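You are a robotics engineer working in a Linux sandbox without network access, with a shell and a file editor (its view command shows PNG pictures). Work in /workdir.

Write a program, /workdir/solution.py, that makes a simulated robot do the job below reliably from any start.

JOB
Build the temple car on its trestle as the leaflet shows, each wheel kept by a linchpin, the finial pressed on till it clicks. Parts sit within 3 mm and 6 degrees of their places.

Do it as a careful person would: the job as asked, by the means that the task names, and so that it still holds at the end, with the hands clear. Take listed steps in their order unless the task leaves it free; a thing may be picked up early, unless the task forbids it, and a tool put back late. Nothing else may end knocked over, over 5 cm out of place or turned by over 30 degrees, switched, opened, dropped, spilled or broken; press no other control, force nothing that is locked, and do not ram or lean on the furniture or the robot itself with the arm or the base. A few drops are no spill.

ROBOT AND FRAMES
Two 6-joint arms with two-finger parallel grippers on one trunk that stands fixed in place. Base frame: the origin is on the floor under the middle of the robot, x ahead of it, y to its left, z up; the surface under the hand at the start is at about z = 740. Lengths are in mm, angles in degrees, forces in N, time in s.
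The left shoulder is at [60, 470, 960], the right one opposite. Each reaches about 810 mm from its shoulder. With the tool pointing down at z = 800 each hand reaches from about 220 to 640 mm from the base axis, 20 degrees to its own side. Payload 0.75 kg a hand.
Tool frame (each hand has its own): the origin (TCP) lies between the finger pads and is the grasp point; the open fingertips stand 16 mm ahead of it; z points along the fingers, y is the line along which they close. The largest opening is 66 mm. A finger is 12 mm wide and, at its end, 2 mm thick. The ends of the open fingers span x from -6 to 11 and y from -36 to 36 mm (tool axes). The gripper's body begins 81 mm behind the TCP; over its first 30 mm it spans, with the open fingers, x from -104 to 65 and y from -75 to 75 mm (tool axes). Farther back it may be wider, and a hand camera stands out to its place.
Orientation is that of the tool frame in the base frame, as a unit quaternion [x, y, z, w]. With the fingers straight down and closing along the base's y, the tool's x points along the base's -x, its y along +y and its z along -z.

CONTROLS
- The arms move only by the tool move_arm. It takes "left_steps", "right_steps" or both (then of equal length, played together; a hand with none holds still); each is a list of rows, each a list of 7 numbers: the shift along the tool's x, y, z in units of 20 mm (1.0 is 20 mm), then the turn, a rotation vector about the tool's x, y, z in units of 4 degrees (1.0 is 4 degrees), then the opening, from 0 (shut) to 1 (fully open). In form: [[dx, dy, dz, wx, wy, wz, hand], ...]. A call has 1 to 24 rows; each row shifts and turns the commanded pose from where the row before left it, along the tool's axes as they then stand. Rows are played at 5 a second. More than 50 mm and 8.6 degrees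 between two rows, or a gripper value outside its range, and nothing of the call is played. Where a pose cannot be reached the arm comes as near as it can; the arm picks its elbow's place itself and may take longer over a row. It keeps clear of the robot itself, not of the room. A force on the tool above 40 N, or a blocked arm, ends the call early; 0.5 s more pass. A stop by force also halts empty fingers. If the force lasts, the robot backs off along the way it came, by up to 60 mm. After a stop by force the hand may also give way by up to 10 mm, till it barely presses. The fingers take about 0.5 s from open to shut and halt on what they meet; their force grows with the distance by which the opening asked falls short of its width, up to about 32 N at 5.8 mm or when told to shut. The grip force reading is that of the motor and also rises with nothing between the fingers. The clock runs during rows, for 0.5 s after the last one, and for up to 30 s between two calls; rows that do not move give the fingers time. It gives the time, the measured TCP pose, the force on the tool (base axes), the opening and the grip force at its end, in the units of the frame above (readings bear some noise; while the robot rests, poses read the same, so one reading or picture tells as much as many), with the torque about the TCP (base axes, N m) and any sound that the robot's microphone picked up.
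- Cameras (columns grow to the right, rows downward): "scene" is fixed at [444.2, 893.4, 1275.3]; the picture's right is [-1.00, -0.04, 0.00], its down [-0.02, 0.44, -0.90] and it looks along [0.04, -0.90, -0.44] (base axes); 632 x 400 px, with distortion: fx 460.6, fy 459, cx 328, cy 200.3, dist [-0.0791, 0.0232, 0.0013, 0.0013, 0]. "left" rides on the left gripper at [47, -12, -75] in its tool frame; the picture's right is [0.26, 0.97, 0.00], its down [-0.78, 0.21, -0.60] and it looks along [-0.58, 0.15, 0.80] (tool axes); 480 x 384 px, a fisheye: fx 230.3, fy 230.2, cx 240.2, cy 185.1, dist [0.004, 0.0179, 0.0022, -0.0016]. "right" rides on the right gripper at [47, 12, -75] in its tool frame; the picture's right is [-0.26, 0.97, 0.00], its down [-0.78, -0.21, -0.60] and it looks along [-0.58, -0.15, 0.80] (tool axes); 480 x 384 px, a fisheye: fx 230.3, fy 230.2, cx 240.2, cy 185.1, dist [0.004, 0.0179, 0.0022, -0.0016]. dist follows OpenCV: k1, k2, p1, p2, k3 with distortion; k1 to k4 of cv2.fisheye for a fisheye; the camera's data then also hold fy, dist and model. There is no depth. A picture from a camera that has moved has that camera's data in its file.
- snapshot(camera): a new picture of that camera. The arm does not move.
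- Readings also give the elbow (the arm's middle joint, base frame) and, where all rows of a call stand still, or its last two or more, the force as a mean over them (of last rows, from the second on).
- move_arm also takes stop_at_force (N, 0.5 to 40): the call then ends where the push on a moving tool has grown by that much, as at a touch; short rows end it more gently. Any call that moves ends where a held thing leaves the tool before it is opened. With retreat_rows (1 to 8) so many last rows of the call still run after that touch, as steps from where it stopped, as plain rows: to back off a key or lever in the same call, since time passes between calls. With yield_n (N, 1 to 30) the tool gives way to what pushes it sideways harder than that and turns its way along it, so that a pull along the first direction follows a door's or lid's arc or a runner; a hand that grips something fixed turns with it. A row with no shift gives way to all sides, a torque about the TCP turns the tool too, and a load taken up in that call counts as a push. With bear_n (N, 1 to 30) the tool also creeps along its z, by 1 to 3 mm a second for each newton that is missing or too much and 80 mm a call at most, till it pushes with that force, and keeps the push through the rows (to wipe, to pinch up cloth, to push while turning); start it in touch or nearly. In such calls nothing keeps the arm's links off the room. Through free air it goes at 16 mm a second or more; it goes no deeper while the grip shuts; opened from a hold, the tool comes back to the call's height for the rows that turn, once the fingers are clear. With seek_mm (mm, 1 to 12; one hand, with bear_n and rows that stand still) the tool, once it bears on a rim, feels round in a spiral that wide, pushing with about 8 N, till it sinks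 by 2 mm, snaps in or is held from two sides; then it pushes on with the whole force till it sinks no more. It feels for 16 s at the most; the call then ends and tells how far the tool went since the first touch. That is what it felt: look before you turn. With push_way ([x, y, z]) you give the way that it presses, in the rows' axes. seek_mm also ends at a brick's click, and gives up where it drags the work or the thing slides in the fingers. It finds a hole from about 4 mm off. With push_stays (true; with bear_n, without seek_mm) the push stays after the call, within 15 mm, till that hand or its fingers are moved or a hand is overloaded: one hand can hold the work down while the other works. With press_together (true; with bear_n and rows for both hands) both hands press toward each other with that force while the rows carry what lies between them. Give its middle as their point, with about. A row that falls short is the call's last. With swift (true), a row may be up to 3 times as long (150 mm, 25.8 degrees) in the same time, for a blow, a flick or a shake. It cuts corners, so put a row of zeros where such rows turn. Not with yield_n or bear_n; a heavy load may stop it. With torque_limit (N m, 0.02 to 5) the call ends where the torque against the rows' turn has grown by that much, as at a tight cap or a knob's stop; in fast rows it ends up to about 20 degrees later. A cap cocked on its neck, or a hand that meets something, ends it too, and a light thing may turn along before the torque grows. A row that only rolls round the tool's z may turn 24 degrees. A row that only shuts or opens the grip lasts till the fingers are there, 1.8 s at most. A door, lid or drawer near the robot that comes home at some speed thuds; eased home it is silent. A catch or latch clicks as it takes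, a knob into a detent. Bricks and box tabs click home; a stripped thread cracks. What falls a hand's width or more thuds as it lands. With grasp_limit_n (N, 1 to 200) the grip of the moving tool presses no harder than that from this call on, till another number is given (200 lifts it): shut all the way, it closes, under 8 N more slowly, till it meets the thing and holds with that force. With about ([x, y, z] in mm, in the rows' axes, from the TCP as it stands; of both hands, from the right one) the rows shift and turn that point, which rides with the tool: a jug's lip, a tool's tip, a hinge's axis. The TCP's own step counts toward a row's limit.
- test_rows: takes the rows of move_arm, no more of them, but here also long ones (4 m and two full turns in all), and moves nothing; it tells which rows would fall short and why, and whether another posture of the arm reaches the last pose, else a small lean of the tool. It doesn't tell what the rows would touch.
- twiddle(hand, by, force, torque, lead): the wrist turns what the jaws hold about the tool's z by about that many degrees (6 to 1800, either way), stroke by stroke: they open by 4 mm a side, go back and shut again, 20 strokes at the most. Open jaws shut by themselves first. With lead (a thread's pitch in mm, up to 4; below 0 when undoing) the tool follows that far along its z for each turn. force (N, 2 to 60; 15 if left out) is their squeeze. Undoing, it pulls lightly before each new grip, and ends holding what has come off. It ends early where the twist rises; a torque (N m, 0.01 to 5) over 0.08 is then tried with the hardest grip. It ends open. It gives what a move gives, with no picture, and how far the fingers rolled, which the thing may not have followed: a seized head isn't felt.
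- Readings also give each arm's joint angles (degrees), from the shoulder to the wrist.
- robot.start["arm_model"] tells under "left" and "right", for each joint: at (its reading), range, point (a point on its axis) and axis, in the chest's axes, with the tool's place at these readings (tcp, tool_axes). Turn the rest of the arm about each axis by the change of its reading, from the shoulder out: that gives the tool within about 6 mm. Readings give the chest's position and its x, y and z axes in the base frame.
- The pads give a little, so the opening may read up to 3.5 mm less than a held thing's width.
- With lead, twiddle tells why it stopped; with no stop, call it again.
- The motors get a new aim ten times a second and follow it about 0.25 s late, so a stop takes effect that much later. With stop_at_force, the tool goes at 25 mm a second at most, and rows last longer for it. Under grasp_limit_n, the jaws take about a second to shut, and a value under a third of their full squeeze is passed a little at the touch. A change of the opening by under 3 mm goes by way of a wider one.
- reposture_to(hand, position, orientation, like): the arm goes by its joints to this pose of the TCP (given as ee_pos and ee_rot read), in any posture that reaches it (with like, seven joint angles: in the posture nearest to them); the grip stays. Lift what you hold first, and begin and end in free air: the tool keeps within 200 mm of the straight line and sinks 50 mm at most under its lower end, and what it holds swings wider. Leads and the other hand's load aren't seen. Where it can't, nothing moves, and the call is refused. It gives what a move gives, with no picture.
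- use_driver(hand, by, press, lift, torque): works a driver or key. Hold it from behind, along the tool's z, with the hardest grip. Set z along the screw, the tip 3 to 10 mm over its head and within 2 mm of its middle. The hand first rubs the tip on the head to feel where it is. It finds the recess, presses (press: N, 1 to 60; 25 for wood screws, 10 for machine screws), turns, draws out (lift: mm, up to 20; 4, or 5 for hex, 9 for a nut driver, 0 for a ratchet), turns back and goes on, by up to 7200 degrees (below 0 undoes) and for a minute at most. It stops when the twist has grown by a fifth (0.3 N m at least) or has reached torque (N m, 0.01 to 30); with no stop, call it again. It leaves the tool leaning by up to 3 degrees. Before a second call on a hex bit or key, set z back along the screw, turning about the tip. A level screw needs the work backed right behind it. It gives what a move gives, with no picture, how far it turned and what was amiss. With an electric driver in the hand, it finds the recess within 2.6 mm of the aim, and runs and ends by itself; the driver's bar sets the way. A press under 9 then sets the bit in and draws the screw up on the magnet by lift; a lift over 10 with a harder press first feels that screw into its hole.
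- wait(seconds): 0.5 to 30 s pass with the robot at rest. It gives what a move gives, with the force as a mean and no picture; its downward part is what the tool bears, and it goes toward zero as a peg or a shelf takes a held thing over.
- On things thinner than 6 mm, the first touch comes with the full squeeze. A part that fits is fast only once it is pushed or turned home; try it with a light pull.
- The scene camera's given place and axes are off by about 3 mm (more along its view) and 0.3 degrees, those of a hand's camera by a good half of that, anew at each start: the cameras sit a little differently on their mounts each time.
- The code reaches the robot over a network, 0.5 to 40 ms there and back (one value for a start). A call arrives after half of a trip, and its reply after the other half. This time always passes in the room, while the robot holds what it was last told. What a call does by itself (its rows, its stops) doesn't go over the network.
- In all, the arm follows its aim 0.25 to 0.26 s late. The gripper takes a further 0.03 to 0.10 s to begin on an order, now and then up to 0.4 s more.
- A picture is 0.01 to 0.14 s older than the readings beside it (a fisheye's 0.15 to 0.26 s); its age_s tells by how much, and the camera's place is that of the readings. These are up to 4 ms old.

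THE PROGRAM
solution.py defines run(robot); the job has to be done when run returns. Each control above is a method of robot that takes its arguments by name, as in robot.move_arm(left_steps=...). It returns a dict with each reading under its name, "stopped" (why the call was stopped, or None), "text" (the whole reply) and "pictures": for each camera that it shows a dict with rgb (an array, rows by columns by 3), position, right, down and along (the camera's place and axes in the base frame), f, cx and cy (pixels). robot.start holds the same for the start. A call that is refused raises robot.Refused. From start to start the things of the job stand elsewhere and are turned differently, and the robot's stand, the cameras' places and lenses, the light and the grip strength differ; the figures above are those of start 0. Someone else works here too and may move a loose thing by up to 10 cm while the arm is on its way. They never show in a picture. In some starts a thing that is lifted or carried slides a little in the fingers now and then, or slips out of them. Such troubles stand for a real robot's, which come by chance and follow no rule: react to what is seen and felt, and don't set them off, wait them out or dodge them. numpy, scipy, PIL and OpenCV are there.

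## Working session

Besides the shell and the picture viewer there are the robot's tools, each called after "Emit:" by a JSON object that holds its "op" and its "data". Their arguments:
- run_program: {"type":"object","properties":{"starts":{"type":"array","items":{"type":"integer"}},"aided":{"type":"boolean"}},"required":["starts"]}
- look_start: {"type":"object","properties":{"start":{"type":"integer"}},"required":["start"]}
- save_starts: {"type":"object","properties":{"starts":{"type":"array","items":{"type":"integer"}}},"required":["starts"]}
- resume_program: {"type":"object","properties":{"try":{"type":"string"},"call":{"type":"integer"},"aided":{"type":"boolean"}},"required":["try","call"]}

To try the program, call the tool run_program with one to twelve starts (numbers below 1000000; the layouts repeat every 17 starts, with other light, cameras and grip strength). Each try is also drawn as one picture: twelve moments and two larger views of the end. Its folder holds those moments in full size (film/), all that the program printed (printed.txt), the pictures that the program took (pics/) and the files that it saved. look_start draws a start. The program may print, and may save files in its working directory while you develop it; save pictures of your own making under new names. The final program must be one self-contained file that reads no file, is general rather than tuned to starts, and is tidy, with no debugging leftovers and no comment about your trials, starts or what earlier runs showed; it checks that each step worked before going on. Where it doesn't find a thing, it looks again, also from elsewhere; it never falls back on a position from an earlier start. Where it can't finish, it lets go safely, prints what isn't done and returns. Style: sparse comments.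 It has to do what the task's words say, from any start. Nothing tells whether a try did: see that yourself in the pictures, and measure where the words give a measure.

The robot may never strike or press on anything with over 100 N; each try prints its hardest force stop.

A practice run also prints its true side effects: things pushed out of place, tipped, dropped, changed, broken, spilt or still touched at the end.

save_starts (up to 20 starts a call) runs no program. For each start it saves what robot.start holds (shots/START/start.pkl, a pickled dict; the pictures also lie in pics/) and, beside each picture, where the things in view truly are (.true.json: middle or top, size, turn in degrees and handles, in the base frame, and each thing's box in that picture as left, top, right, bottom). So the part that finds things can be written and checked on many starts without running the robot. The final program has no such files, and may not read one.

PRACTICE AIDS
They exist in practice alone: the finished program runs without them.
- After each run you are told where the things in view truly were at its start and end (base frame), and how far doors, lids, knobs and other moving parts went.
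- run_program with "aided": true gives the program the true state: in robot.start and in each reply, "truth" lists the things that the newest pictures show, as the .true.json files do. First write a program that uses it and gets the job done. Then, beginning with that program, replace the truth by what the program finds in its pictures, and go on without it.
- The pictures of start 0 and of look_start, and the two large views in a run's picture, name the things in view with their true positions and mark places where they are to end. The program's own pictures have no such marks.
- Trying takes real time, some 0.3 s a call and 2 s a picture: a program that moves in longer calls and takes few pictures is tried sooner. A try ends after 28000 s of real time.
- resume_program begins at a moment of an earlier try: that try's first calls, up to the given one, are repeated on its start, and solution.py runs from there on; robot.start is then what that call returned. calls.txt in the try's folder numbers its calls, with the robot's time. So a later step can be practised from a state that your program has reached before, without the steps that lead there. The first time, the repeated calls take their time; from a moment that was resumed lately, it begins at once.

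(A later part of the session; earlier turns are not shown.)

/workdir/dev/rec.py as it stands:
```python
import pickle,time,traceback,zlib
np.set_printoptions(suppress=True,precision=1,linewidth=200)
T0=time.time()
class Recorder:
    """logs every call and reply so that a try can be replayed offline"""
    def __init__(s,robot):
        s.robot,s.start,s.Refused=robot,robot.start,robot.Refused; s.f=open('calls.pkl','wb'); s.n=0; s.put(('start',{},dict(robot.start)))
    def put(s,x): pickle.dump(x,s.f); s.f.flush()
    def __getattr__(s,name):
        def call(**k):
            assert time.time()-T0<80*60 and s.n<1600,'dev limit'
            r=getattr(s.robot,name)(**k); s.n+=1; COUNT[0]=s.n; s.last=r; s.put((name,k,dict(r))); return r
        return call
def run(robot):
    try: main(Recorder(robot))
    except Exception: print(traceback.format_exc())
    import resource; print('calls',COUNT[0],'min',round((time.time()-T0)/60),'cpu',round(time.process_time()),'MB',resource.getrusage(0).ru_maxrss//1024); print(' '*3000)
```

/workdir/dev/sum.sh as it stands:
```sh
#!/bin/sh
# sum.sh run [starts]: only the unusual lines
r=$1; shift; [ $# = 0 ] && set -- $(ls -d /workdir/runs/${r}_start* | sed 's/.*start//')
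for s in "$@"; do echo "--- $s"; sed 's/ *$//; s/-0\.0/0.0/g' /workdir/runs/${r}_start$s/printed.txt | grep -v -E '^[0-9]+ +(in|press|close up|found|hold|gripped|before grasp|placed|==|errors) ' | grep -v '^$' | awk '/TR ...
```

Emit:
{"op": "run_program", "data": {"starts": [38,40,43,45,46,47,48,49,50,52,58,59], "aided": true}}

```text
start 38: the program ran to its end; ended at 1281 s after 1036 calls; force stops 0; side effects: none; picture: runs/018_start38/film.png
truly, at the start (base frame, mm): red wheel middle [406.0, 127.0, 786.0], turned 38.0 degrees; black linchpin middle [529.0, 208.0, 779.0], turned -90.0 degrees; red wheel middle [439.0, 263.0, 786.0], turned -90.0 degrees; black linchpin middle [529.0, 253.0, 779.0], turned -90.0 degrees; red wheel middle [380.0, -109.0, 786.0], turned 50.0 degrees; black linchpin middle [529.0, -112.0, 779.0], turned -90.0 degrees; red wheel middle [397.0, -188.0, 786.0], turned -2.0 degrees; black linchpin middle [529.0, -157.0, 779.0], turned -90.0 degrees; green pillar middle [619.0, 203.0, 806.0], turned -90.0 degrees; green pillar middle [619.0, 258.0, 806.0], turned -90.0 degrees; green pillar middle [619.0, -107.0, 806.0], turned -90.0 degrees; green pillar middle [619.0, -162.0, 806.0], turned -90.0 degrees; lotus seat middle [343.0, 285.0, 764.0], turned -157.0 degrees; car roof middle [463.0, 358.0, 803.0], turned -80.0 degrees; orange dome middle [369.0, -265.0, 767.0], turned 178.0 degrees; blue dome middle [472.0, -51.0, 766.0], turned -61.0 degrees
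truly, at the end (base frame, mm): red wheel middle [516.0, 111.0, 789.0], turned 90.0 degrees; black linchpin middle [516.0, 130.0, 795.0], turned 128.0 degrees; red wheel middle [612.0, 111.0, 789.0], turned 90.0 degrees; black linchpin middle [612.0, 131.0, 795.0], turned -75.0 degrees; red wheel middle [517.0, -13.0, 789.0], turned 90.0 degrees; black linchpin middle [517.0, -34.0, 795.0], turned -90.0 degrees; red wheel middle [613.0, -13.0, 789.0], turned 90.0 degrees; black linchpin middle [612.0, -33.0, 795.0], turned -132.0 degrees; green pillar middle [526.0, 86.0, 854.0], turned -101.0 degrees; green pillar middle [602.0, 87.0, 854.0], turned -87.0 degrees; green pillar middle [527.0, 10.0, 854.0], turned -76.0 degrees; green pillar middle [603.0, 10.0, 854.0], turned -110.0 degrees; lotus seat middle [564.0, 48.0, 844.0], turned 164.0 degrees; car roof middle [564.0, 48.0, 933.0], turned -179.0 degrees; orange dome middle [564.0, 49.0, 921.0], turned 87.0 degrees; blue dome middle [564.0, 48.0, 938.0], turned -9.0 degrees

start 40: the program ran to its end; ended at 1647 s after 1600 calls; force stops 0; side effects: car top is still touched; picture: runs/018_start40/film.png
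truly, at the start (base frame, mm): red wheel middle [348.0, -10.0, 786.0], turned 164.0 degrees; black linchpin middle [479.0, 108.0, 779.0], turned -90.0 degrees; red wheel middle [321.0, 150.0, 786.0], turned -146.0 degrees; black linchpin middle [479.0, 153.0, 779.0], turned -90.0 degrees; red wheel middle [429.0, -203.0, 786.0], turned -5.0 degrees; black linchpin middle [479.0, -212.0, 779.0], turned -90.0 degrees; red wheel middle [389.0, -267.0, 786.0], turned -90.0 degrees; black linchpin middle [479.0, -257.0, 779.0], turned -90.0 degrees; green pillar middle [569.0, 103.0, 806.0], turned -90.0 degrees; green pillar middle [569.0, 158.0, 806.0], turned -90.0 degrees; green pillar middle [569.0, -207.0, 806.0], turned -90.0 degrees; green pillar middle [569.0, -262.0, 806.0], turned -90.0 degrees; lotus seat middle [535.0, 369.0, 782.0], turned -178.0 degrees; car roof middle [544.0, 273.0, 812.0], turned -90.0 degrees; orange dome middle [627.0, -233.0, 767.0], turned -158.0 degrees; blue dome middle [516.0, -333.0, 766.0], turned 76.0 degrees
truly, at the end (base frame, mm): red wheel middle [466.0, 10.0, 789.0], turned 90.0 degrees; red wheel middle [562.0, 10.0, 789.0], turned 90.0 degrees; black linchpin middle [563.0, 30.0, 795.0], turned -75.0 degrees; red wheel middle [466.0, -113.0, 789.0], turned 90.0 degrees; black linchpin middle [467.0, -134.0, 795.0], turned 44.0 degrees; red wheel middle [563.0, -114.0, 789.0], turned -90.0 degrees; black linchpin middle [562.0, -134.0, 795.0], turned 55.0 degrees; green pillar middle [477.0, -13.0, 854.0], turned -107.0 degrees; green pillar middle [553.0, -14.0, 854.0], turned -123.0 degrees; green pillar middle [476.0, -90.0, 854.0], turned -72.0 degrees; green pillar middle [553.0, -90.0, 854.0], turned -114.0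 degrees; lotus seat middle [514.0, -52.0, 844.0], turned -173.0 degrees; car roof middle [515.0, -52.0, 933.0], turned 180.0 degrees; orange dome middle [515.0, -52.0, 921.0], turned -117.0 degrees; blue dome middle [515.0, -52.0, 938.0], turned -177.0 degrees; white dome middle [515.0, -52.0, 958.0], turned -113.0 degrees

start 43: the program ran to its end; ended at 1081 s after 929 calls; force stops 0; side effects: none; picture: runs/018_start43/film.png
truly, at the start (base frame, mm): red wheel middle [375.0, 36.0, 786.0], turned 85.0 degrees; black linchpin middle [479.0, 108.0, 779.0], turned -90.0 degrees; red wheel middle [362.0, 184.0, 786.0], turned 104.0 degrees; black linchpin middle [479.0, 153.0, 779.0], turned -90.0 degrees; red wheel middle [358.0, -195.0, 786.0], turned -27.0 degrees; black linchpin middle [479.0, -212.0, 779.0], turned -90.0 degrees; red wheel middle [331.0, -308.0, 786.0], turned 35.0 degrees; black linchpin middle [479.0, -257.0, 779.0], turned -90.0 degrees; green pillar middle [569.0, 103.0, 806.0], turned -90.0 degrees; green pillar middle [569.0, 158.0, 806.0], turned -90.0 degrees; green pillar middle [569.0, -207.0, 806.0], turned -90.0 degrees; green pillar middle [569.0, -262.0, 806.0], turned -90.0 degrees; lotus seat middle [383.0, 298.0, 782.0], turned 136.0 degrees; car roof middle [544.0, 273.0, 812.0], turned -90.0 degrees; orange dome middle [466.0, -414.0, 767.0], turned 151.0 degrees; blue dome middle [296.0, -149.0, 757.0], turned -63.0 degrees
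truly, at the end (base frame, mm): red wheel middle [466.0, 11.0, 789.0], turned 90.0 degrees; black linchpin middle [466.0, 29.0, 795.0], turned 166.0 degrees; red wheel middle [563.0, 10.0, 789.0], turned 90.0 degrees; black linchpin middle [562.0, 29.0, 795.0], turned -76.0 degrees; red wheel middle [467.0, -114.0, 789.0], turned -90.0 degrees; black linchpin middle [467.0, -134.0, 795.0], turned 38.0 degrees; red wheel middle [563.0, -114.0, 789.0], turned -90.0 degrees; black linchpin middle [563.0, -134.0, 795.0], turned -109.0 degrees; green pillar middle [477.0, -14.0, 854.0], turned -100.0 degrees; green pillar middle [553.0, -14.0, 854.0], turned -122.0 degrees; green pillar middle [477.0, -90.0, 854.0], turned -66.0 degrees; green pillar middle [553.0, -90.0, 854.0], turned -91.0 degrees; lotus seat middle [515.0, -52.0, 844.0], turned -169.0 degrees; car roof middle [515.0, -52.0, 934.0], turned -90.0 degrees; orange dome middle [516.0, -52.0, 921.0], turned 155.0 degrees; blue dome middle [516.0, -52.0, 938.0], turned -135.0 degrees

start 45: the program ran to its end; ended at 1349 s after 1127 calls; force stops 0; side effects: none; picture: runs/018_start45/film.png
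truly, at the start (base frame, mm): red wheel middle [368.0, 113.0, 786.0], turned -106.0 degrees; black linchpin middle [479.0, 208.0, 779.0], turned -90.0 degrees; red wheel middle [319.0, 228.0, 786.0], turned -160.0 degrees; black linchpin middle [479.0, 253.0, 779.0], turned -90.0 degrees; red wheel middle [389.0, -102.0, 786.0], turned -90.0 degrees; black linchpin middle [479.0, -112.0, 779.0], turned -90.0 degrees; red wheel middle [419.0, -135.0, 786.0], turned 92.0 degrees; black linchpin middle [479.0, -157.0, 779.0], turned -90.0 degrees; green pillar middle [569.0, 203.0, 806.0], turned -90.0 degrees; green pillar middle [569.0, 258.0, 806.0], turned -90.0 degrees; green pillar middle [569.0, -107.0, 806.0], turned -90.0 degrees; green pillar middle [569.0, -162.0, 806.0], turned -90.0 degrees; lotus seat middle [658.0, 211.0, 757.0], turned -90.0 degrees; car roof middle [372.0, 396.0, 803.0], turned -118.0 degrees; orange dome middle [304.0, -180.0, 762.0], turned 121.0 degrees; blue dome middle [663.0, -285.0, 748.0], turned -137.0 degrees
truly, at the end (base frame, mm): red wheel middle [466.0, 109.0, 789.0], turned -90.0 degrees; black linchpin middle [467.0, 130.0, 795.0], turned 137.0 degrees; red wheel middle [562.0, 110.0, 789.0], turned -90.0 degrees; black linchpin middle [562.0, 130.0, 795.0], turned -71.0 degrees; red wheel middle [467.0, -13.0, 789.0], turned -90.0 degrees; black linchpin middle [467.0, -34.0, 795.0], turned 14.0 degrees; red wheel middle [563.0, -13.0, 789.0], turned 90.0 degrees; black linchpin middle [563.0, -33.0, 795.0], turned -105.0 degrees; green pillar middle [476.0, 86.0, 854.0], turned -107.0 degrees; green pillar middle [553.0, 86.0, 854.0], turned -92.0 degrees; green pillar middle [477.0, 10.0, 854.0], turned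 -80.0 degrees; green pillar middle [553.0, 10.0, 854.0], turned -107.0 degrees; lotus seat middle [515.0, 48.0, 844.0], turned -31.0 degrees; car roof middle [515.0, 48.0, 934.0], turned 90.0 degrees; orange dome middle [515.0, 48.0, 921.0], turned -14.0 degrees; blue dome middle [515.0, 48.0, 938.0], turned -33.0 degrees

start 46: the program ran to its end; ended at 1124 s after 981 calls; force stops 0; side effects: none; picture: runs/018_start46/film.png
truly, at the start (base frame, mm): red wheel middle [400.0, 79.0, 786.0], turned -3.0 degrees; black linchpin middle [479.0, 208.0, 779.0], turned -90.0 degrees; red wheel middle [324.0, 237.0, 786.0], turned 2.0 degrees; black linchpin middle [479.0, 253.0, 779.0], turned -90.0 degrees; red wheel middle [356.0, -36.0, 786.0], turned 166.0 degrees; black linchpin middle [479.0, -112.0, 779.0], turned -90.0 degrees; red wheel middle [356.0, -157.0, 786.0], turned 1.0 degrees; black linchpin middle [479.0, -157.0, 779.0], turned -90.0 degrees; green pillar middle [569.0, 203.0, 806.0], turned -90.0 degrees; green pillar middle [569.0, 258.0, 806.0], turned -90.0 degrees; green pillar middle [569.0, -107.0, 806.0], turned -90.0 degrees; green pillar middle [569.0, -162.0, 806.0], turned -90.0 degrees; lotus seat middle [459.0, 428.0, 782.0], turned -97.0 degrees; car roof middle [356.0, 359.0, 803.0], turned -93.0 degrees; orange dome middle [505.0, -230.0, 767.0], turned 89.0 degrees; blue dome middle [452.0, -391.0, 760.0], turned -64.0 degrees
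truly, at the end (base frame, mm): red wheel middle [467.0, 111.0, 789.0], turned -90.0 degrees; black linchpin middle [467.0, 130.0, 795.0], turned 142.0 degrees; red wheel middle [563.0, 110.0, 789.0], turned 90.0 degrees; black linchpin middle [562.0, 130.0, 795.0], turned -73.0 degrees; red wheel middle [466.0, -15.0, 789.0], turned 90.0 degrees; black linchpin middle [467.0, -34.0, 795.0], turned -90.0 degrees; red wheel middle [563.0, -15.0, 789.0], turned 90.0 degrees; black linchpin middle [562.0, -33.0, 795.0], turned -107.0 degrees; green pillar middle [476.0, 86.0, 854.0], turned -112.0 degrees; green pillar middle [553.0, 86.0, 854.0], turned -78.0 degrees; green pillar middle [477.0, 10.0, 854.0], turned -74.0 degrees; green pillar middle [553.0, 10.0, 854.0], turned -93.0 degrees; lotus seat middle [514.0, 48.0, 844.0], turned -62.0 degrees; car roof middle [515.0, 49.0, 933.0], turned 0.0 degrees; orange dome middle [515.0, 49.0, 921.0], turned 82.0 degrees; blue dome middle [515.0, 49.0, 938.0], turned 53.0 degrees

start 47: the program ran to its end; ended at 1434 s after 1137 calls; force stops 0; side effects: none; picture: runs/018_start47/film.png
truly, at the start (base frame, mm): red wheel middle [356.0, 141.0, 786.0], turned 167.0 degrees; black linchpin middle [479.0, 208.0, 779.0], turned -90.0 degrees; red wheel middle [332.0, 274.0, 786.0], turned 180.0 degrees; black linchpin middle [479.0, 253.0, 779.0], turned -90.0 degrees; red wheel middle [343.0, 9.0, 786.0], turned -109.0 degrees; black linchpin middle [479.0, -112.0, 779.0], turned -90.0 degrees; red wheel middle [389.0, -167.0, 786.0], turned -90.0 degrees; black linchpin middle [479.0, -157.0, 779.0], turned -90.0 degrees; green pillar middle [569.0, 203.0, 806.0], turned -90.0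 degrees; green pillar middle [569.0, 258.0, 806.0], turned -90.0 degrees; green pillar middle [569.0, -107.0, 806.0], turned -90.0 degrees; green pillar middle [569.0, -162.0, 806.0], turned -90.0 degrees; lotus seat middle [391.0, 418.0, 782.0], turned -166.0 degrees; car roof middle [544.0, 373.0, 812.0], turned -90.0 degrees; orange dome middle [563.0, -48.0, 767.0], turned -94.0 degrees; blue dome middle [545.0, -354.0, 766.0], turned 174.0 degrees
truly, at the end (base frame, mm): red wheel middle [467.0, 111.0, 789.0], turned -90.0 degrees; red wheel middle [563.0, 111.0, 789.0], turned -89.0 degrees; red wheel middle [466.0, -15.0, 789.0], turned -90.0 degrees; black linchpin middle [467.0, -34.0, 795.0], turned 14.0 degrees; red wheel middle [562.0, -14.0, 789.0], turned -90.0 degrees; black linchpin middle [563.0, -34.0, 795.0], turned -105.0 degrees; green pillar middle [476.0, 86.0, 854.0], turned -107.0 degrees; green pillar middle [553.0, 86.0, 854.0], turned -78.0 degrees; green pillar middle [476.0, 10.0, 854.0], turned -79.0 degrees; green pillar middle [553.0, 9.0, 854.0], turned -109.0 degrees; lotus seat middle [514.0, 48.0, 844.0], turned 90.0 degrees; car roof middle [514.0, 48.0, 933.0], turned -180.0 degrees; orange dome middle [515.0, 48.0, 921.0], turned -157.0 degrees; blue dome middle [515.0, 48.0, 938.0], turned -165.0 degrees; white dome middle [514.0, 48.0, 958.0], turned 89.0 degrees; gold finial middle [514.0, 48.0, 987.0], turned -30.0 degrees

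start 48: the program ran to its end; ended at 1099 s after 923 calls; force stops 0; side effects: none; picture: runs/018_start48/film.png
truly, at the start (base frame, mm): red wheel middle [322.0, 120.0, 786.0], turned -175.0 degrees; black linchpin middle [479.0, 208.0, 779.0], turned -90.0 degrees; red wheel middle [316.0, 236.0, 786.0], turned -52.0 degrees; black linchpin middle [479.0, 253.0, 779.0], turned -90.0 degrees; red wheel middle [415.0, -87.0, 786.0], turned -155.0 degrees; black linchpin middle [479.0, -112.0, 779.0], turned -90.0 degrees; red wheel middle [433.0, -176.0, 786.0], turned 136.0 degrees; black linchpin middle [479.0, -157.0, 779.0], turned -90.0 degrees; green pillar middle [569.0, 203.0, 806.0], turned -90.0 degrees; green pillar middle [569.0, 258.0, 806.0], turned -90.0 degrees; green pillar middle [569.0, -107.0, 806.0], turned -90.0 degrees; green pillar middle [569.0, -162.0, 806.0], turned -90.0 degrees; lotus seat middle [395.0, 113.0, 782.0], turned 151.0 degrees; car roof middle [544.0, 373.0, 812.0], turned -90.0 degrees; orange dome middle [327.0, -67.0, 767.0], turned 173.0 degrees; blue dome middle [375.0, -317.0, 766.0], turned 162.0 degrees
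truly, at the end (base frame, mm): red wheel middle [467.0, 111.0, 789.0], turned -90.0 degrees; black linchpin middle [467.0, 130.0, 795.0], turned 136.0 degrees; red wheel middle [562.0, 112.0, 789.0], turned 90.0 degrees; red wheel middle [466.0, -15.0, 789.0], turned -90.0 degrees; black linchpin middle [467.0, -33.0, 795.0], turned 13.0 degrees; red wheel middle [563.0, -15.0, 789.0], turned -90.0 degrees; black linchpin middle [563.0, -33.0, 795.0], turned -107.0 degrees; green pillar middle [477.0, 87.0, 854.0], turned -104.0 degrees; green pillar middle [553.0, 86.0, 854.0], turned -75.0 degrees; green pillar middle [476.0, 11.0, 854.0], turned -79.0 degrees; green pillar middle [553.0, 11.0, 854.0], turned -108.0 degrees; lotus seat middle [515.0, 49.0, 844.0], turned 104.0 degrees; car roof middle [515.0, 49.0, 933.0], turned -90.0 degrees; orange dome middle [514.0, 49.0, 921.0], turned 168.0 degrees; blue dome middle [515.0, 49.0, 938.0], turned 123.0 degrees; white dome middle [515.0, 48.0, 958.0], turned 46.0 degrees

start 49: the program ran to its end; ended at 1195 s after 1002 calls; force stops 0; side effects: none; picture: runs/018_start49/film.png
truly, at the start (base frame, mm): red wheel middle [345.0, 77.0, 786.0], turned 131.0 degrees; black linchpin middle [479.0, 208.0, 779.0], turned -90.0 degrees; red wheel middle [319.0, 240.0, 786.0], turned 34.0 degrees; black linchpin middle [479.0, 253.0, 779.0], turned -90.0 degrees; red wheel middle [316.0, -115.0, 786.0], turned -161.0 degrees; black linchpin middle [479.0, -112.0, 779.0], turned -90.0 degrees; red wheel middle [324.0, -182.0, 786.0], turned 103.0 degrees; black linchpin middle [479.0, -157.0, 779.0], turned -90.0 degrees; green pillar middle [569.0, 203.0, 806.0], turned -90.0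 degrees; green pillar middle [569.0, 258.0, 806.0], turned -90.0 degrees; green pillar middle [569.0, -107.0, 806.0], turned -90.0 degrees; green pillar middle [569.0, -162.0, 806.0], turned -90.0 degrees; lotus seat middle [382.0, 293.0, 782.0], turned -109.0 degrees; car roof middle [431.0, 402.0, 803.0], turned -98.0 degrees; orange dome middle [522.0, -348.0, 767.0], turned -52.0 degrees; blue dome middle [405.0, -338.0, 766.0], turned 21.0 degrees
truly, at the end (base frame, mm): red wheel middle [466.0, 111.0, 789.0], turned 90.0 degrees; black linchpin middle [467.0, 129.0, 795.0], turned 138.0 degrees; red wheel middle [563.0, 110.0, 789.0], turned 90.0 degrees; black linchpin middle [563.0, 129.0, 795.0], turned -72.0 degrees; red wheel middle [467.0, -16.0, 789.0], turned 90.0 degrees; black linchpin middle [467.0, -34.0, 795.0], turned 13.0 degrees; red wheel middle [563.0, -14.0, 789.0], turned 90.0 degrees; black linchpin middle [563.0, -34.0, 795.0], turned -113.0 degrees; green pillar middle [477.0, 86.0, 854.0], turned -105.0 degrees; green pillar middle [553.0, 86.0, 854.0], turned -90.0 degrees; green pillar middle [477.0, 10.0, 854.0], turned -81.0 degrees; green pillar middle [553.0, 10.0, 854.0], turned -87.0 degrees; lotus seat middle [515.0, 48.0, 844.0], turned -54.0 degrees; car roof middle [515.0, 48.0, 933.0], turned 180.0 degrees; orange dome middle [516.0, 49.0, 921.0], turned -62.0 degrees; blue dome middle [516.0, 49.0, 938.0], turned -7.0 degrees

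start 50: the program ran to its end; ended at 1074 s after 940 calls; force stops 0; side effects: none; picture: runs/018_start50/film.png
truly, at the start (base frame, mm): red wheel middle [393.0, 152.0, 786.0], turned 34.0 degrees; black linchpin middle [479.0, 258.0, 779.0], turned -90.0 degrees; red wheel middle [340.0, 303.0, 786.0], turned -171.0 degrees; black linchpin middle [479.0, 303.0, 779.0], turned -90.0 degrees; red wheel middle [424.0, -53.0, 786.0], turned 147.0 degrees; black linchpin middle [479.0, -62.0, 779.0], turned -90.0 degrees; red wheel middle [380.0, -218.0, 786.0], turned -4.0 degrees; black linchpin middle [479.0, -107.0, 779.0], turned -90.0 degrees; green pillar middle [569.0, 253.0, 806.0], turned -90.0 degrees; green pillar middle [569.0, 308.0, 806.0], turned -90.0 degrees; green pillar middle [569.0, -57.0, 806.0], turned -90.0 degrees; green pillar middle [569.0, -112.0, 806.0], turned -90.0 degrees; lotus seat middle [321.0, 182.0, 782.0], turned -64.0 degrees; car roof middle [544.0, 423.0, 812.0], turned -90.0 degrees; orange dome middle [361.0, 41.0, 767.0], turned 180.0 degrees; blue dome middle [318.0, -200.0, 766.0], turned 152.0 degrees
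truly, at the end (base frame, mm): red wheel middle [466.0, 161.0, 789.0], turned -90.0 degrees; black linchpin middle [467.0, 180.0, 795.0], turned 118.0 degrees; red wheel middle [562.0, 162.0, 789.0], turned -90.0 degrees; black linchpin middle [562.0, 181.0, 795.0], turned -74.0 degrees; red wheel middle [466.0, 36.0, 789.0], turned 90.0 degrees; black linchpin middle [467.0, 17.0, 795.0], turned -90.0 degrees; red wheel middle [562.0, 37.0, 789.0], turned 90.0 degrees; black linchpin middle [563.0, 17.0, 795.0], turned -27.0 degrees; green pillar middle [476.0, 137.0, 854.0], turned -112.0 degrees; green pillar middle [552.0, 137.0, 854.0], turned -78.0 degrees; green pillar middle [476.0, 60.0, 854.0], turned -69.0 degrees; green pillar middle [553.0, 61.0, 854.0], turned -103.0 degrees; lotus seat middle [515.0, 98.0, 844.0], turned -7.0 degrees; car roof middle [515.0, 99.0, 933.0], turned -179.0 degrees; orange dome middle [514.0, 99.0, 921.0], turned 151.0 degrees; blue dome middle [514.0, 99.0, 938.0], turned 92.0 degrees

start 52: the program ran to its end; ended at 1228 s after 1043 calls; force stops 0; side effects: none; picture: runs/018_start52/film.png
truly, at the start (base frame, mm): red wheel middle [392.0, 126.0, 786.0], turned -83.0 degrees; black linchpin middle [479.0, 208.0, 779.0], turned -90.0 degrees; red wheel middle [404.0, 294.0, 786.0], turned -104.0 degrees; black linchpin middle [479.0, 253.0, 779.0], turned -90.0 degrees; red wheel middle [436.0, -108.0, 786.0], turned 171.0 degrees; black linchpin middle [479.0, -112.0, 779.0], turned -90.0 degrees; red wheel middle [331.0, -131.0, 786.0], turned -157.0 degrees; black linchpin middle [479.0, -157.0, 779.0], turned -90.0 degrees; green pillar middle [569.0, 203.0, 806.0], turned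 -90.0 degrees; green pillar middle [569.0, 258.0, 806.0], turned -90.0 degrees; green pillar middle [569.0, -107.0, 806.0], turned -90.0 degrees; green pillar middle [569.0, -162.0, 806.0], turned -90.0 degrees; lotus seat middle [659.0, 252.0, 757.0], turned -88.0 degrees; car roof middle [442.0, 402.0, 803.0], turned 104.0 degrees; orange dome middle [664.0, -241.0, 749.0], turned 97.0 degrees; blue dome middle [566.0, -326.0, 766.0], turned 146.0 degrees
truly, at the end (base frame, mm): red wheel middle [466.0, 109.0, 789.0], turned -90.0 degrees; black linchpin middle [467.0, 129.0, 795.0], turned 139.0 degrees; red wheel middle [563.0, 109.0, 789.0], turned 90.0 degrees; black linchpin middle [562.0, 129.0, 795.0], turned -74.0 degrees; red wheel middle [562.0, -14.0, 789.0], turned -90.0 degrees; black linchpin middle [466.0, -35.0, 795.0], turned 13.0 degrees; red wheel middle [466.0, -14.0, 789.0], turned 90.0 degrees; black linchpin middle [563.0, -34.0, 795.0], turned -105.0 degrees; green pillar middle [476.0, 86.0, 854.0], turned -108.0 degrees; green pillar middle [553.0, 86.0, 854.0], turned -91.0 degrees; green pillar middle [476.0, 10.0, 854.0], turned -79.0 degrees; green pillar middle [553.0, 10.0, 854.0], turned -109.0 degrees; lotus seat middle [515.0, 48.0, 844.0], turned -111.0 degrees; car roof middle [515.0, 48.0, 933.0], turned -180.0 degrees; orange dome middle [515.0, 48.0, 921.0], turned 144.0 degrees; blue dome middle [515.0, 48.0, 938.0], turned 157.0 degrees

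start 58: the program ran to its end; ended at 1236 s after 1028 calls; force stops 0; side effects: none; picture: runs/018_start58/film.png
truly, at the start (base frame, mm): red wheel middle [350.0, 156.0, 786.0], turned -81.0 degrees; black linchpin middle [479.0, 258.0, 779.0], turned -90.0 degrees; red wheel middle [331.0, 299.0, 786.0], turned 111.0 degrees; black linchpin middle [479.0, 303.0, 779.0], turned -90.0 degrees; red wheel middle [321.0, 11.0, 786.0], turned 76.0 degrees; black linchpin middle [479.0, -62.0, 779.0], turned -90.0 degrees; red wheel middle [426.0, -89.0, 786.0], turned -28.0 degrees; black linchpin middle [479.0, -107.0, 779.0], turned -90.0 degrees; green pillar middle [569.0, 253.0, 806.0], turned -90.0 degrees; green pillar middle [569.0, 308.0, 806.0], turned -90.0 degrees; green pillar middle [569.0, -57.0, 806.0], turned -90.0 degrees; green pillar middle [569.0, -112.0, 806.0], turned -90.0 degrees; lotus seat middle [358.0, 108.0, 782.0], turned 91.0 degrees; car roof middle [544.0, 423.0, 812.0], turned -90.0 degrees; orange dome middle [517.0, 7.0, 767.0], turned 145.0 degrees; blue dome middle [305.0, -119.0, 761.0], turned 27.0 degrees
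truly, at the end (base frame, mm): red wheel middle [467.0, 162.0, 789.0], turned 90.0 degrees; black linchpin middle [467.0, 180.0, 795.0], turned -59.0 degrees; red wheel middle [562.0, 160.0, 789.0], turned -90.0 degrees; black linchpin middle [562.0, 180.0, 795.0], turned -78.0 degrees; red wheel middle [466.0, 36.0, 789.0], turned 90.0 degrees; black linchpin middle [466.0, 16.0, 795.0], turned -90.0 degrees; red wheel middle [562.0, 37.0, 789.0], turned 90.0 degrees; black linchpin middle [563.0, 16.0, 795.0], turned -25.0 degrees; green pillar middle [476.0, 136.0, 854.0], turned -105.0 degrees; green pillar middle [553.0, 136.0, 854.0], turned -80.0 degrees; green pillar middle [476.0, 60.0, 854.0], turned -69.0 degrees; green pillar middle [553.0, 60.0, 854.0], turned -101.0 degrees; lotus seat middle [514.0, 98.0, 844.0], turned 142.0 degrees; car roof middle [514.0, 98.0, 933.0], turned -180.0 degrees; orange dome middle [514.0, 97.0, 921.0], turned -80.0 degrees; blue dome middle [514.0, 98.0, 938.0], turned 74.0 degrees

start 59: the program ran to its end; ended at 1062 s after 918 calls; force stops 0; side effects: none; picture: runs/018_start59/film.png
truly, at the start (base frame, mm): red wheel middle [377.0, 138.0, 786.0], turned 72.0 degrees; black linchpin middle [529.0, 158.0, 779.0], turned -90.0 degrees; red wheel middle [405.0, 316.0, 786.0], turned -60.0 degrees; black linchpin middle [529.0, 203.0, 779.0], turned -90.0 degrees; red wheel middle [435.0, -65.0, 786.0], turned 107.0 degrees; black linchpin middle [529.0, -162.0, 779.0], turned -90.0 degrees; red wheel middle [366.0, -219.0, 786.0], turned -29.0 degrees; black linchpin middle [529.0, -207.0, 779.0], turned -90.0 degrees; green pillar middle [619.0, 153.0, 806.0], turned -90.0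 degrees; green pillar middle [619.0, 208.0, 806.0], turned -90.0 degrees; green pillar middle [619.0, -157.0, 806.0], turned -90.0 degrees; green pillar middle [619.0, -212.0, 806.0], turned -90.0 degrees; lotus seat middle [396.0, 52.0, 782.0], turned 130.0 degrees; car roof middle [594.0, 323.0, 812.0], turned -90.0 degrees; orange dome middle [569.0, -368.0, 767.0], turned -127.0 degrees; blue dome middle [666.0, -101.0, 766.0], turned 21.0 degrees
truly, at the end (base frame, mm): red wheel middle [516.0, 60.0, 789.0], turned 90.0 degrees; black linchpin middle [517.0, 80.0, 795.0], turned -103.0 degrees; red wheel middle [612.0, 59.0, 789.0], turned -90.0 degrees; red wheel middle [517.0, -65.0, 789.0], turned 90.0 degrees; black linchpin middle [516.0, -84.0, 795.0], turned 13.0 degrees; red wheel middle [612.0, -64.0, 789.0], turned 90.0 degrees; black linchpin middle [613.0, -84.0, 795.0], turned -132.0 degrees; green pillar middle [526.0, 36.0, 854.0], turned -104.0 degrees; green pillar middle [603.0, 36.0, 854.0], turned -124.0 degrees; green pillar middle [526.0, -40.0, 854.0], turned -75.0 degrees; green pillar middle [602.0, -40.0, 854.0], turned -104.0 degrees; lotus seat middle [565.0, -3.0, 844.0], turned 163.0 degrees; car roof middle [564.0, -2.0, 933.0], turned 180.0 degrees; orange dome middle [565.0, -2.0, 921.0], turned -124.0 degrees; blue dome middle [564.0, -1.0, 938.0], turned 24.0 degrees; white dome middle [565.0, -2.0, 958.0], turned -56.0 degrees
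```

```bash
cd /workdir && dev/sum.sh 018 | head -150
```

```text
--- 38
 220 set down 5.53 [-160.0 -45.0 0.0] [0.0 0.0 1.0]
 777 JAM roof [0.2 -0.6 9.9]
814 the orange dome is not where it was seen
 The temple car is built.
 calls 1036 min 36 cpu 105 MB 399
--- 40
 729 handover 2.78 [74.8 37.8 82.3 -77.4 62.2 -20.6]
 784 JAM orange dome [0.7 -0.7 9.1]
 828 JAM orange dome [0.0 0.4 9.0]
 871 JAM orange dome [-0.2 -0.8 8.8]
1018 the orange dome would not go on
 1071 handover 2.60 [-40.0 36.4 101.1 -117.8 62.4 8.8]
1366 the orange dome would not go on
 Traceback (most recent call last):
   File "solution.py", line 1785, in run
     try: main(Recorder(robot))
          ~~~~^^^^^^^^^^^^^^^^^
   File "solution.py", line 1743, in main
     while done < len(STEPS) and builder.build(*STEPS[done]):
                                 ~~~~~~~~~~~~~^^^^^^^^^^^^^^
--- 43
687 the roof has slid in the fingers
798 the blue dome has slid in the fingers
 The temple car is built.
 calls 929 min 30 cpu 69 MB 309
--- 45
388 the linchpin has slid in the fingers
395 the linchpin has slid in the fingers
402 the linchpin has slid in the fingers
 426 JAM linchpin [2.3 -1.4 13.7]
525 the fingers missed the lotus seat
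 553 set down 3.33 [-183.9 75.0 15.8] [1.0 0.0 0.1]
 934 set down 5.85 [-160.0 0.0 0.0] [0.0 0.0 1.0]
 994 JAM blue dome [0.2 -0.7 52.8]
 The temple car is built.
 calls 1127 min 36 cpu 121 MB 415
--- 46
54 the wheel has slid in the fingers
 546 JAM pillar [1.2 -0.9 9.8]
 The temple car is built.
 calls 981 min 31 cpu 76 MB 309
--- 47
86 the orange dome is out of reach
91 the orange dome is out of reach
 115 set down 5.57 [5.0 -285.0 0.0] [0.0 0.0 1.0]
 337 JAM linchpin [0.8 -1.6 19.4]
 359 JAM linchpin [1.0 -0.7 18.5]
 379 JAM linchpin [-0.1 -0.8 19.0]
790 the white dome is not where it was seen
960 the fingers missed the white dome
 1031 handover 2.13 [39.5 35.3 103.4 120.4 60.1 -100.7]
 The temple car is built.
 calls 1137 min 38 cpu 126 MB 341
--- 48
453 the lotus seat has slid in the fingers
 The temple car is built.
 calls 923 min 30 cpu 69 MB 309
--- 49
 284 JAM linchpin [0.9 -0.5 15.8]
471 the roof is not where it was seen
 879 set down 4.43 [-85.0 -270.0 0.0] [0.0 0.0 1.0]
 The temple car is built.
 calls 1002 min 32 cpu 90 MB 340
--- 50
189 the orange dome is not where it was seen
 The temple car is built.
 calls 940 min 29 cpu 67 MB 401
--- 52
75 the wheel has slid in the fingers
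 502 set down 3.32 [-136.1 30.0 15.8] [-1.0 0.0 0.1]
 609 JAM pillar [0.7 -1.2 8.2]
 The temple car is built.
 calls 1043 min 33 cpu 92 MB 411
--- 58
83 the orange dome is out of reach
 107 set down 5.81 [20.0 -285.0 0.0] [0.0 0.0 1.0]
773 the orange dome is not where it was seen
 792 set down 6.60 [-160.0 -75.0 0.0] [0.0 0.0 1.0]
 The temple car is built.
 calls 1028 min 34 cpu 93 MB 398
--- 59
 The temple car is built.
 calls 918 min 29 cpu 76 MB 308
```

```bash
cd /workdir && wc -l src/*.py && cat build.sh && cat dev/log.sh dev/sum.sh && tail -5 tmp/mon2.txt
```

```text
  100 src/a_base.py
  176 src/b_shapes.py
  135 src/c_models.py
  219 src/d_vision.py
   92 src/dd_find.py
  243 src/e_arm.py
  116 src/f_motion.py
  193 src/g_sight.py
  147 src/h_grasp.py
  121 src/i_fit.py
  195 src/j_main.py
   12 src/z_main.py
 1749 total
#!/bin/sh
# build.sh dev [script]: recorder + notes; build.sh: the final file
cd /workdir
if [ "$1" = dev ]; then shift; { cat src/[a-y]*.py; sed 's/^def run(/def main(/' src/z_main.py; cat "$@" dev/note.py dev/rec.py; } > solution.py
else cat src/*.py | grep -v -e '^ *note(' -e '^ *sketch(' > solution.py; fi
python -m py_compile solution.py
#!/bin/sh
# log.sh run start [from] [to] [all]
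sed 's/ *$//; s/-0\.0/0.0/g' /workdir/runs/$1_start$2/printed.txt | awk -v a=${3:-0} -v b=${4:-99999} '($1+0>=a && $1+0<=b) || $1+0==0' | if [ -n "$5" ]; then cat; else grep -v -e '   in ' -e '   press ' -e 'close up' -e ' found '; fi | cut -c1-170
#!/bin/sh
# sum.sh run [starts]: only the unusual lines
r=$1; shift; [ $# = 0 ] && set -- $(ls -d /workdir/runs/${r}_start* | sed 's/.*start//')
for s in "$@"; do echo "--- $s"; sed 's/ *$//; s/-0\.0/0.0/g' /workdir/runs/${r}_start$s/printed.txt | grep -v -E '^[0-9]+ +(in|press|close up|found|hold|gripped|before grasp|placed|==|errors) ' | grep -v '^$' | awk '/TROUBLE/{n=$1; next} {k=$0; gsub(/[-0-9. ]+/,"",k); if(++c[k]<=3) print n,$0; n=""}' | cut -c1-140 | head -${N:-14}; done
50
Mem:            3984        2754        1014          13         447        1230
50
Mem:            3984        2743        1051          13         421        1241
50
```

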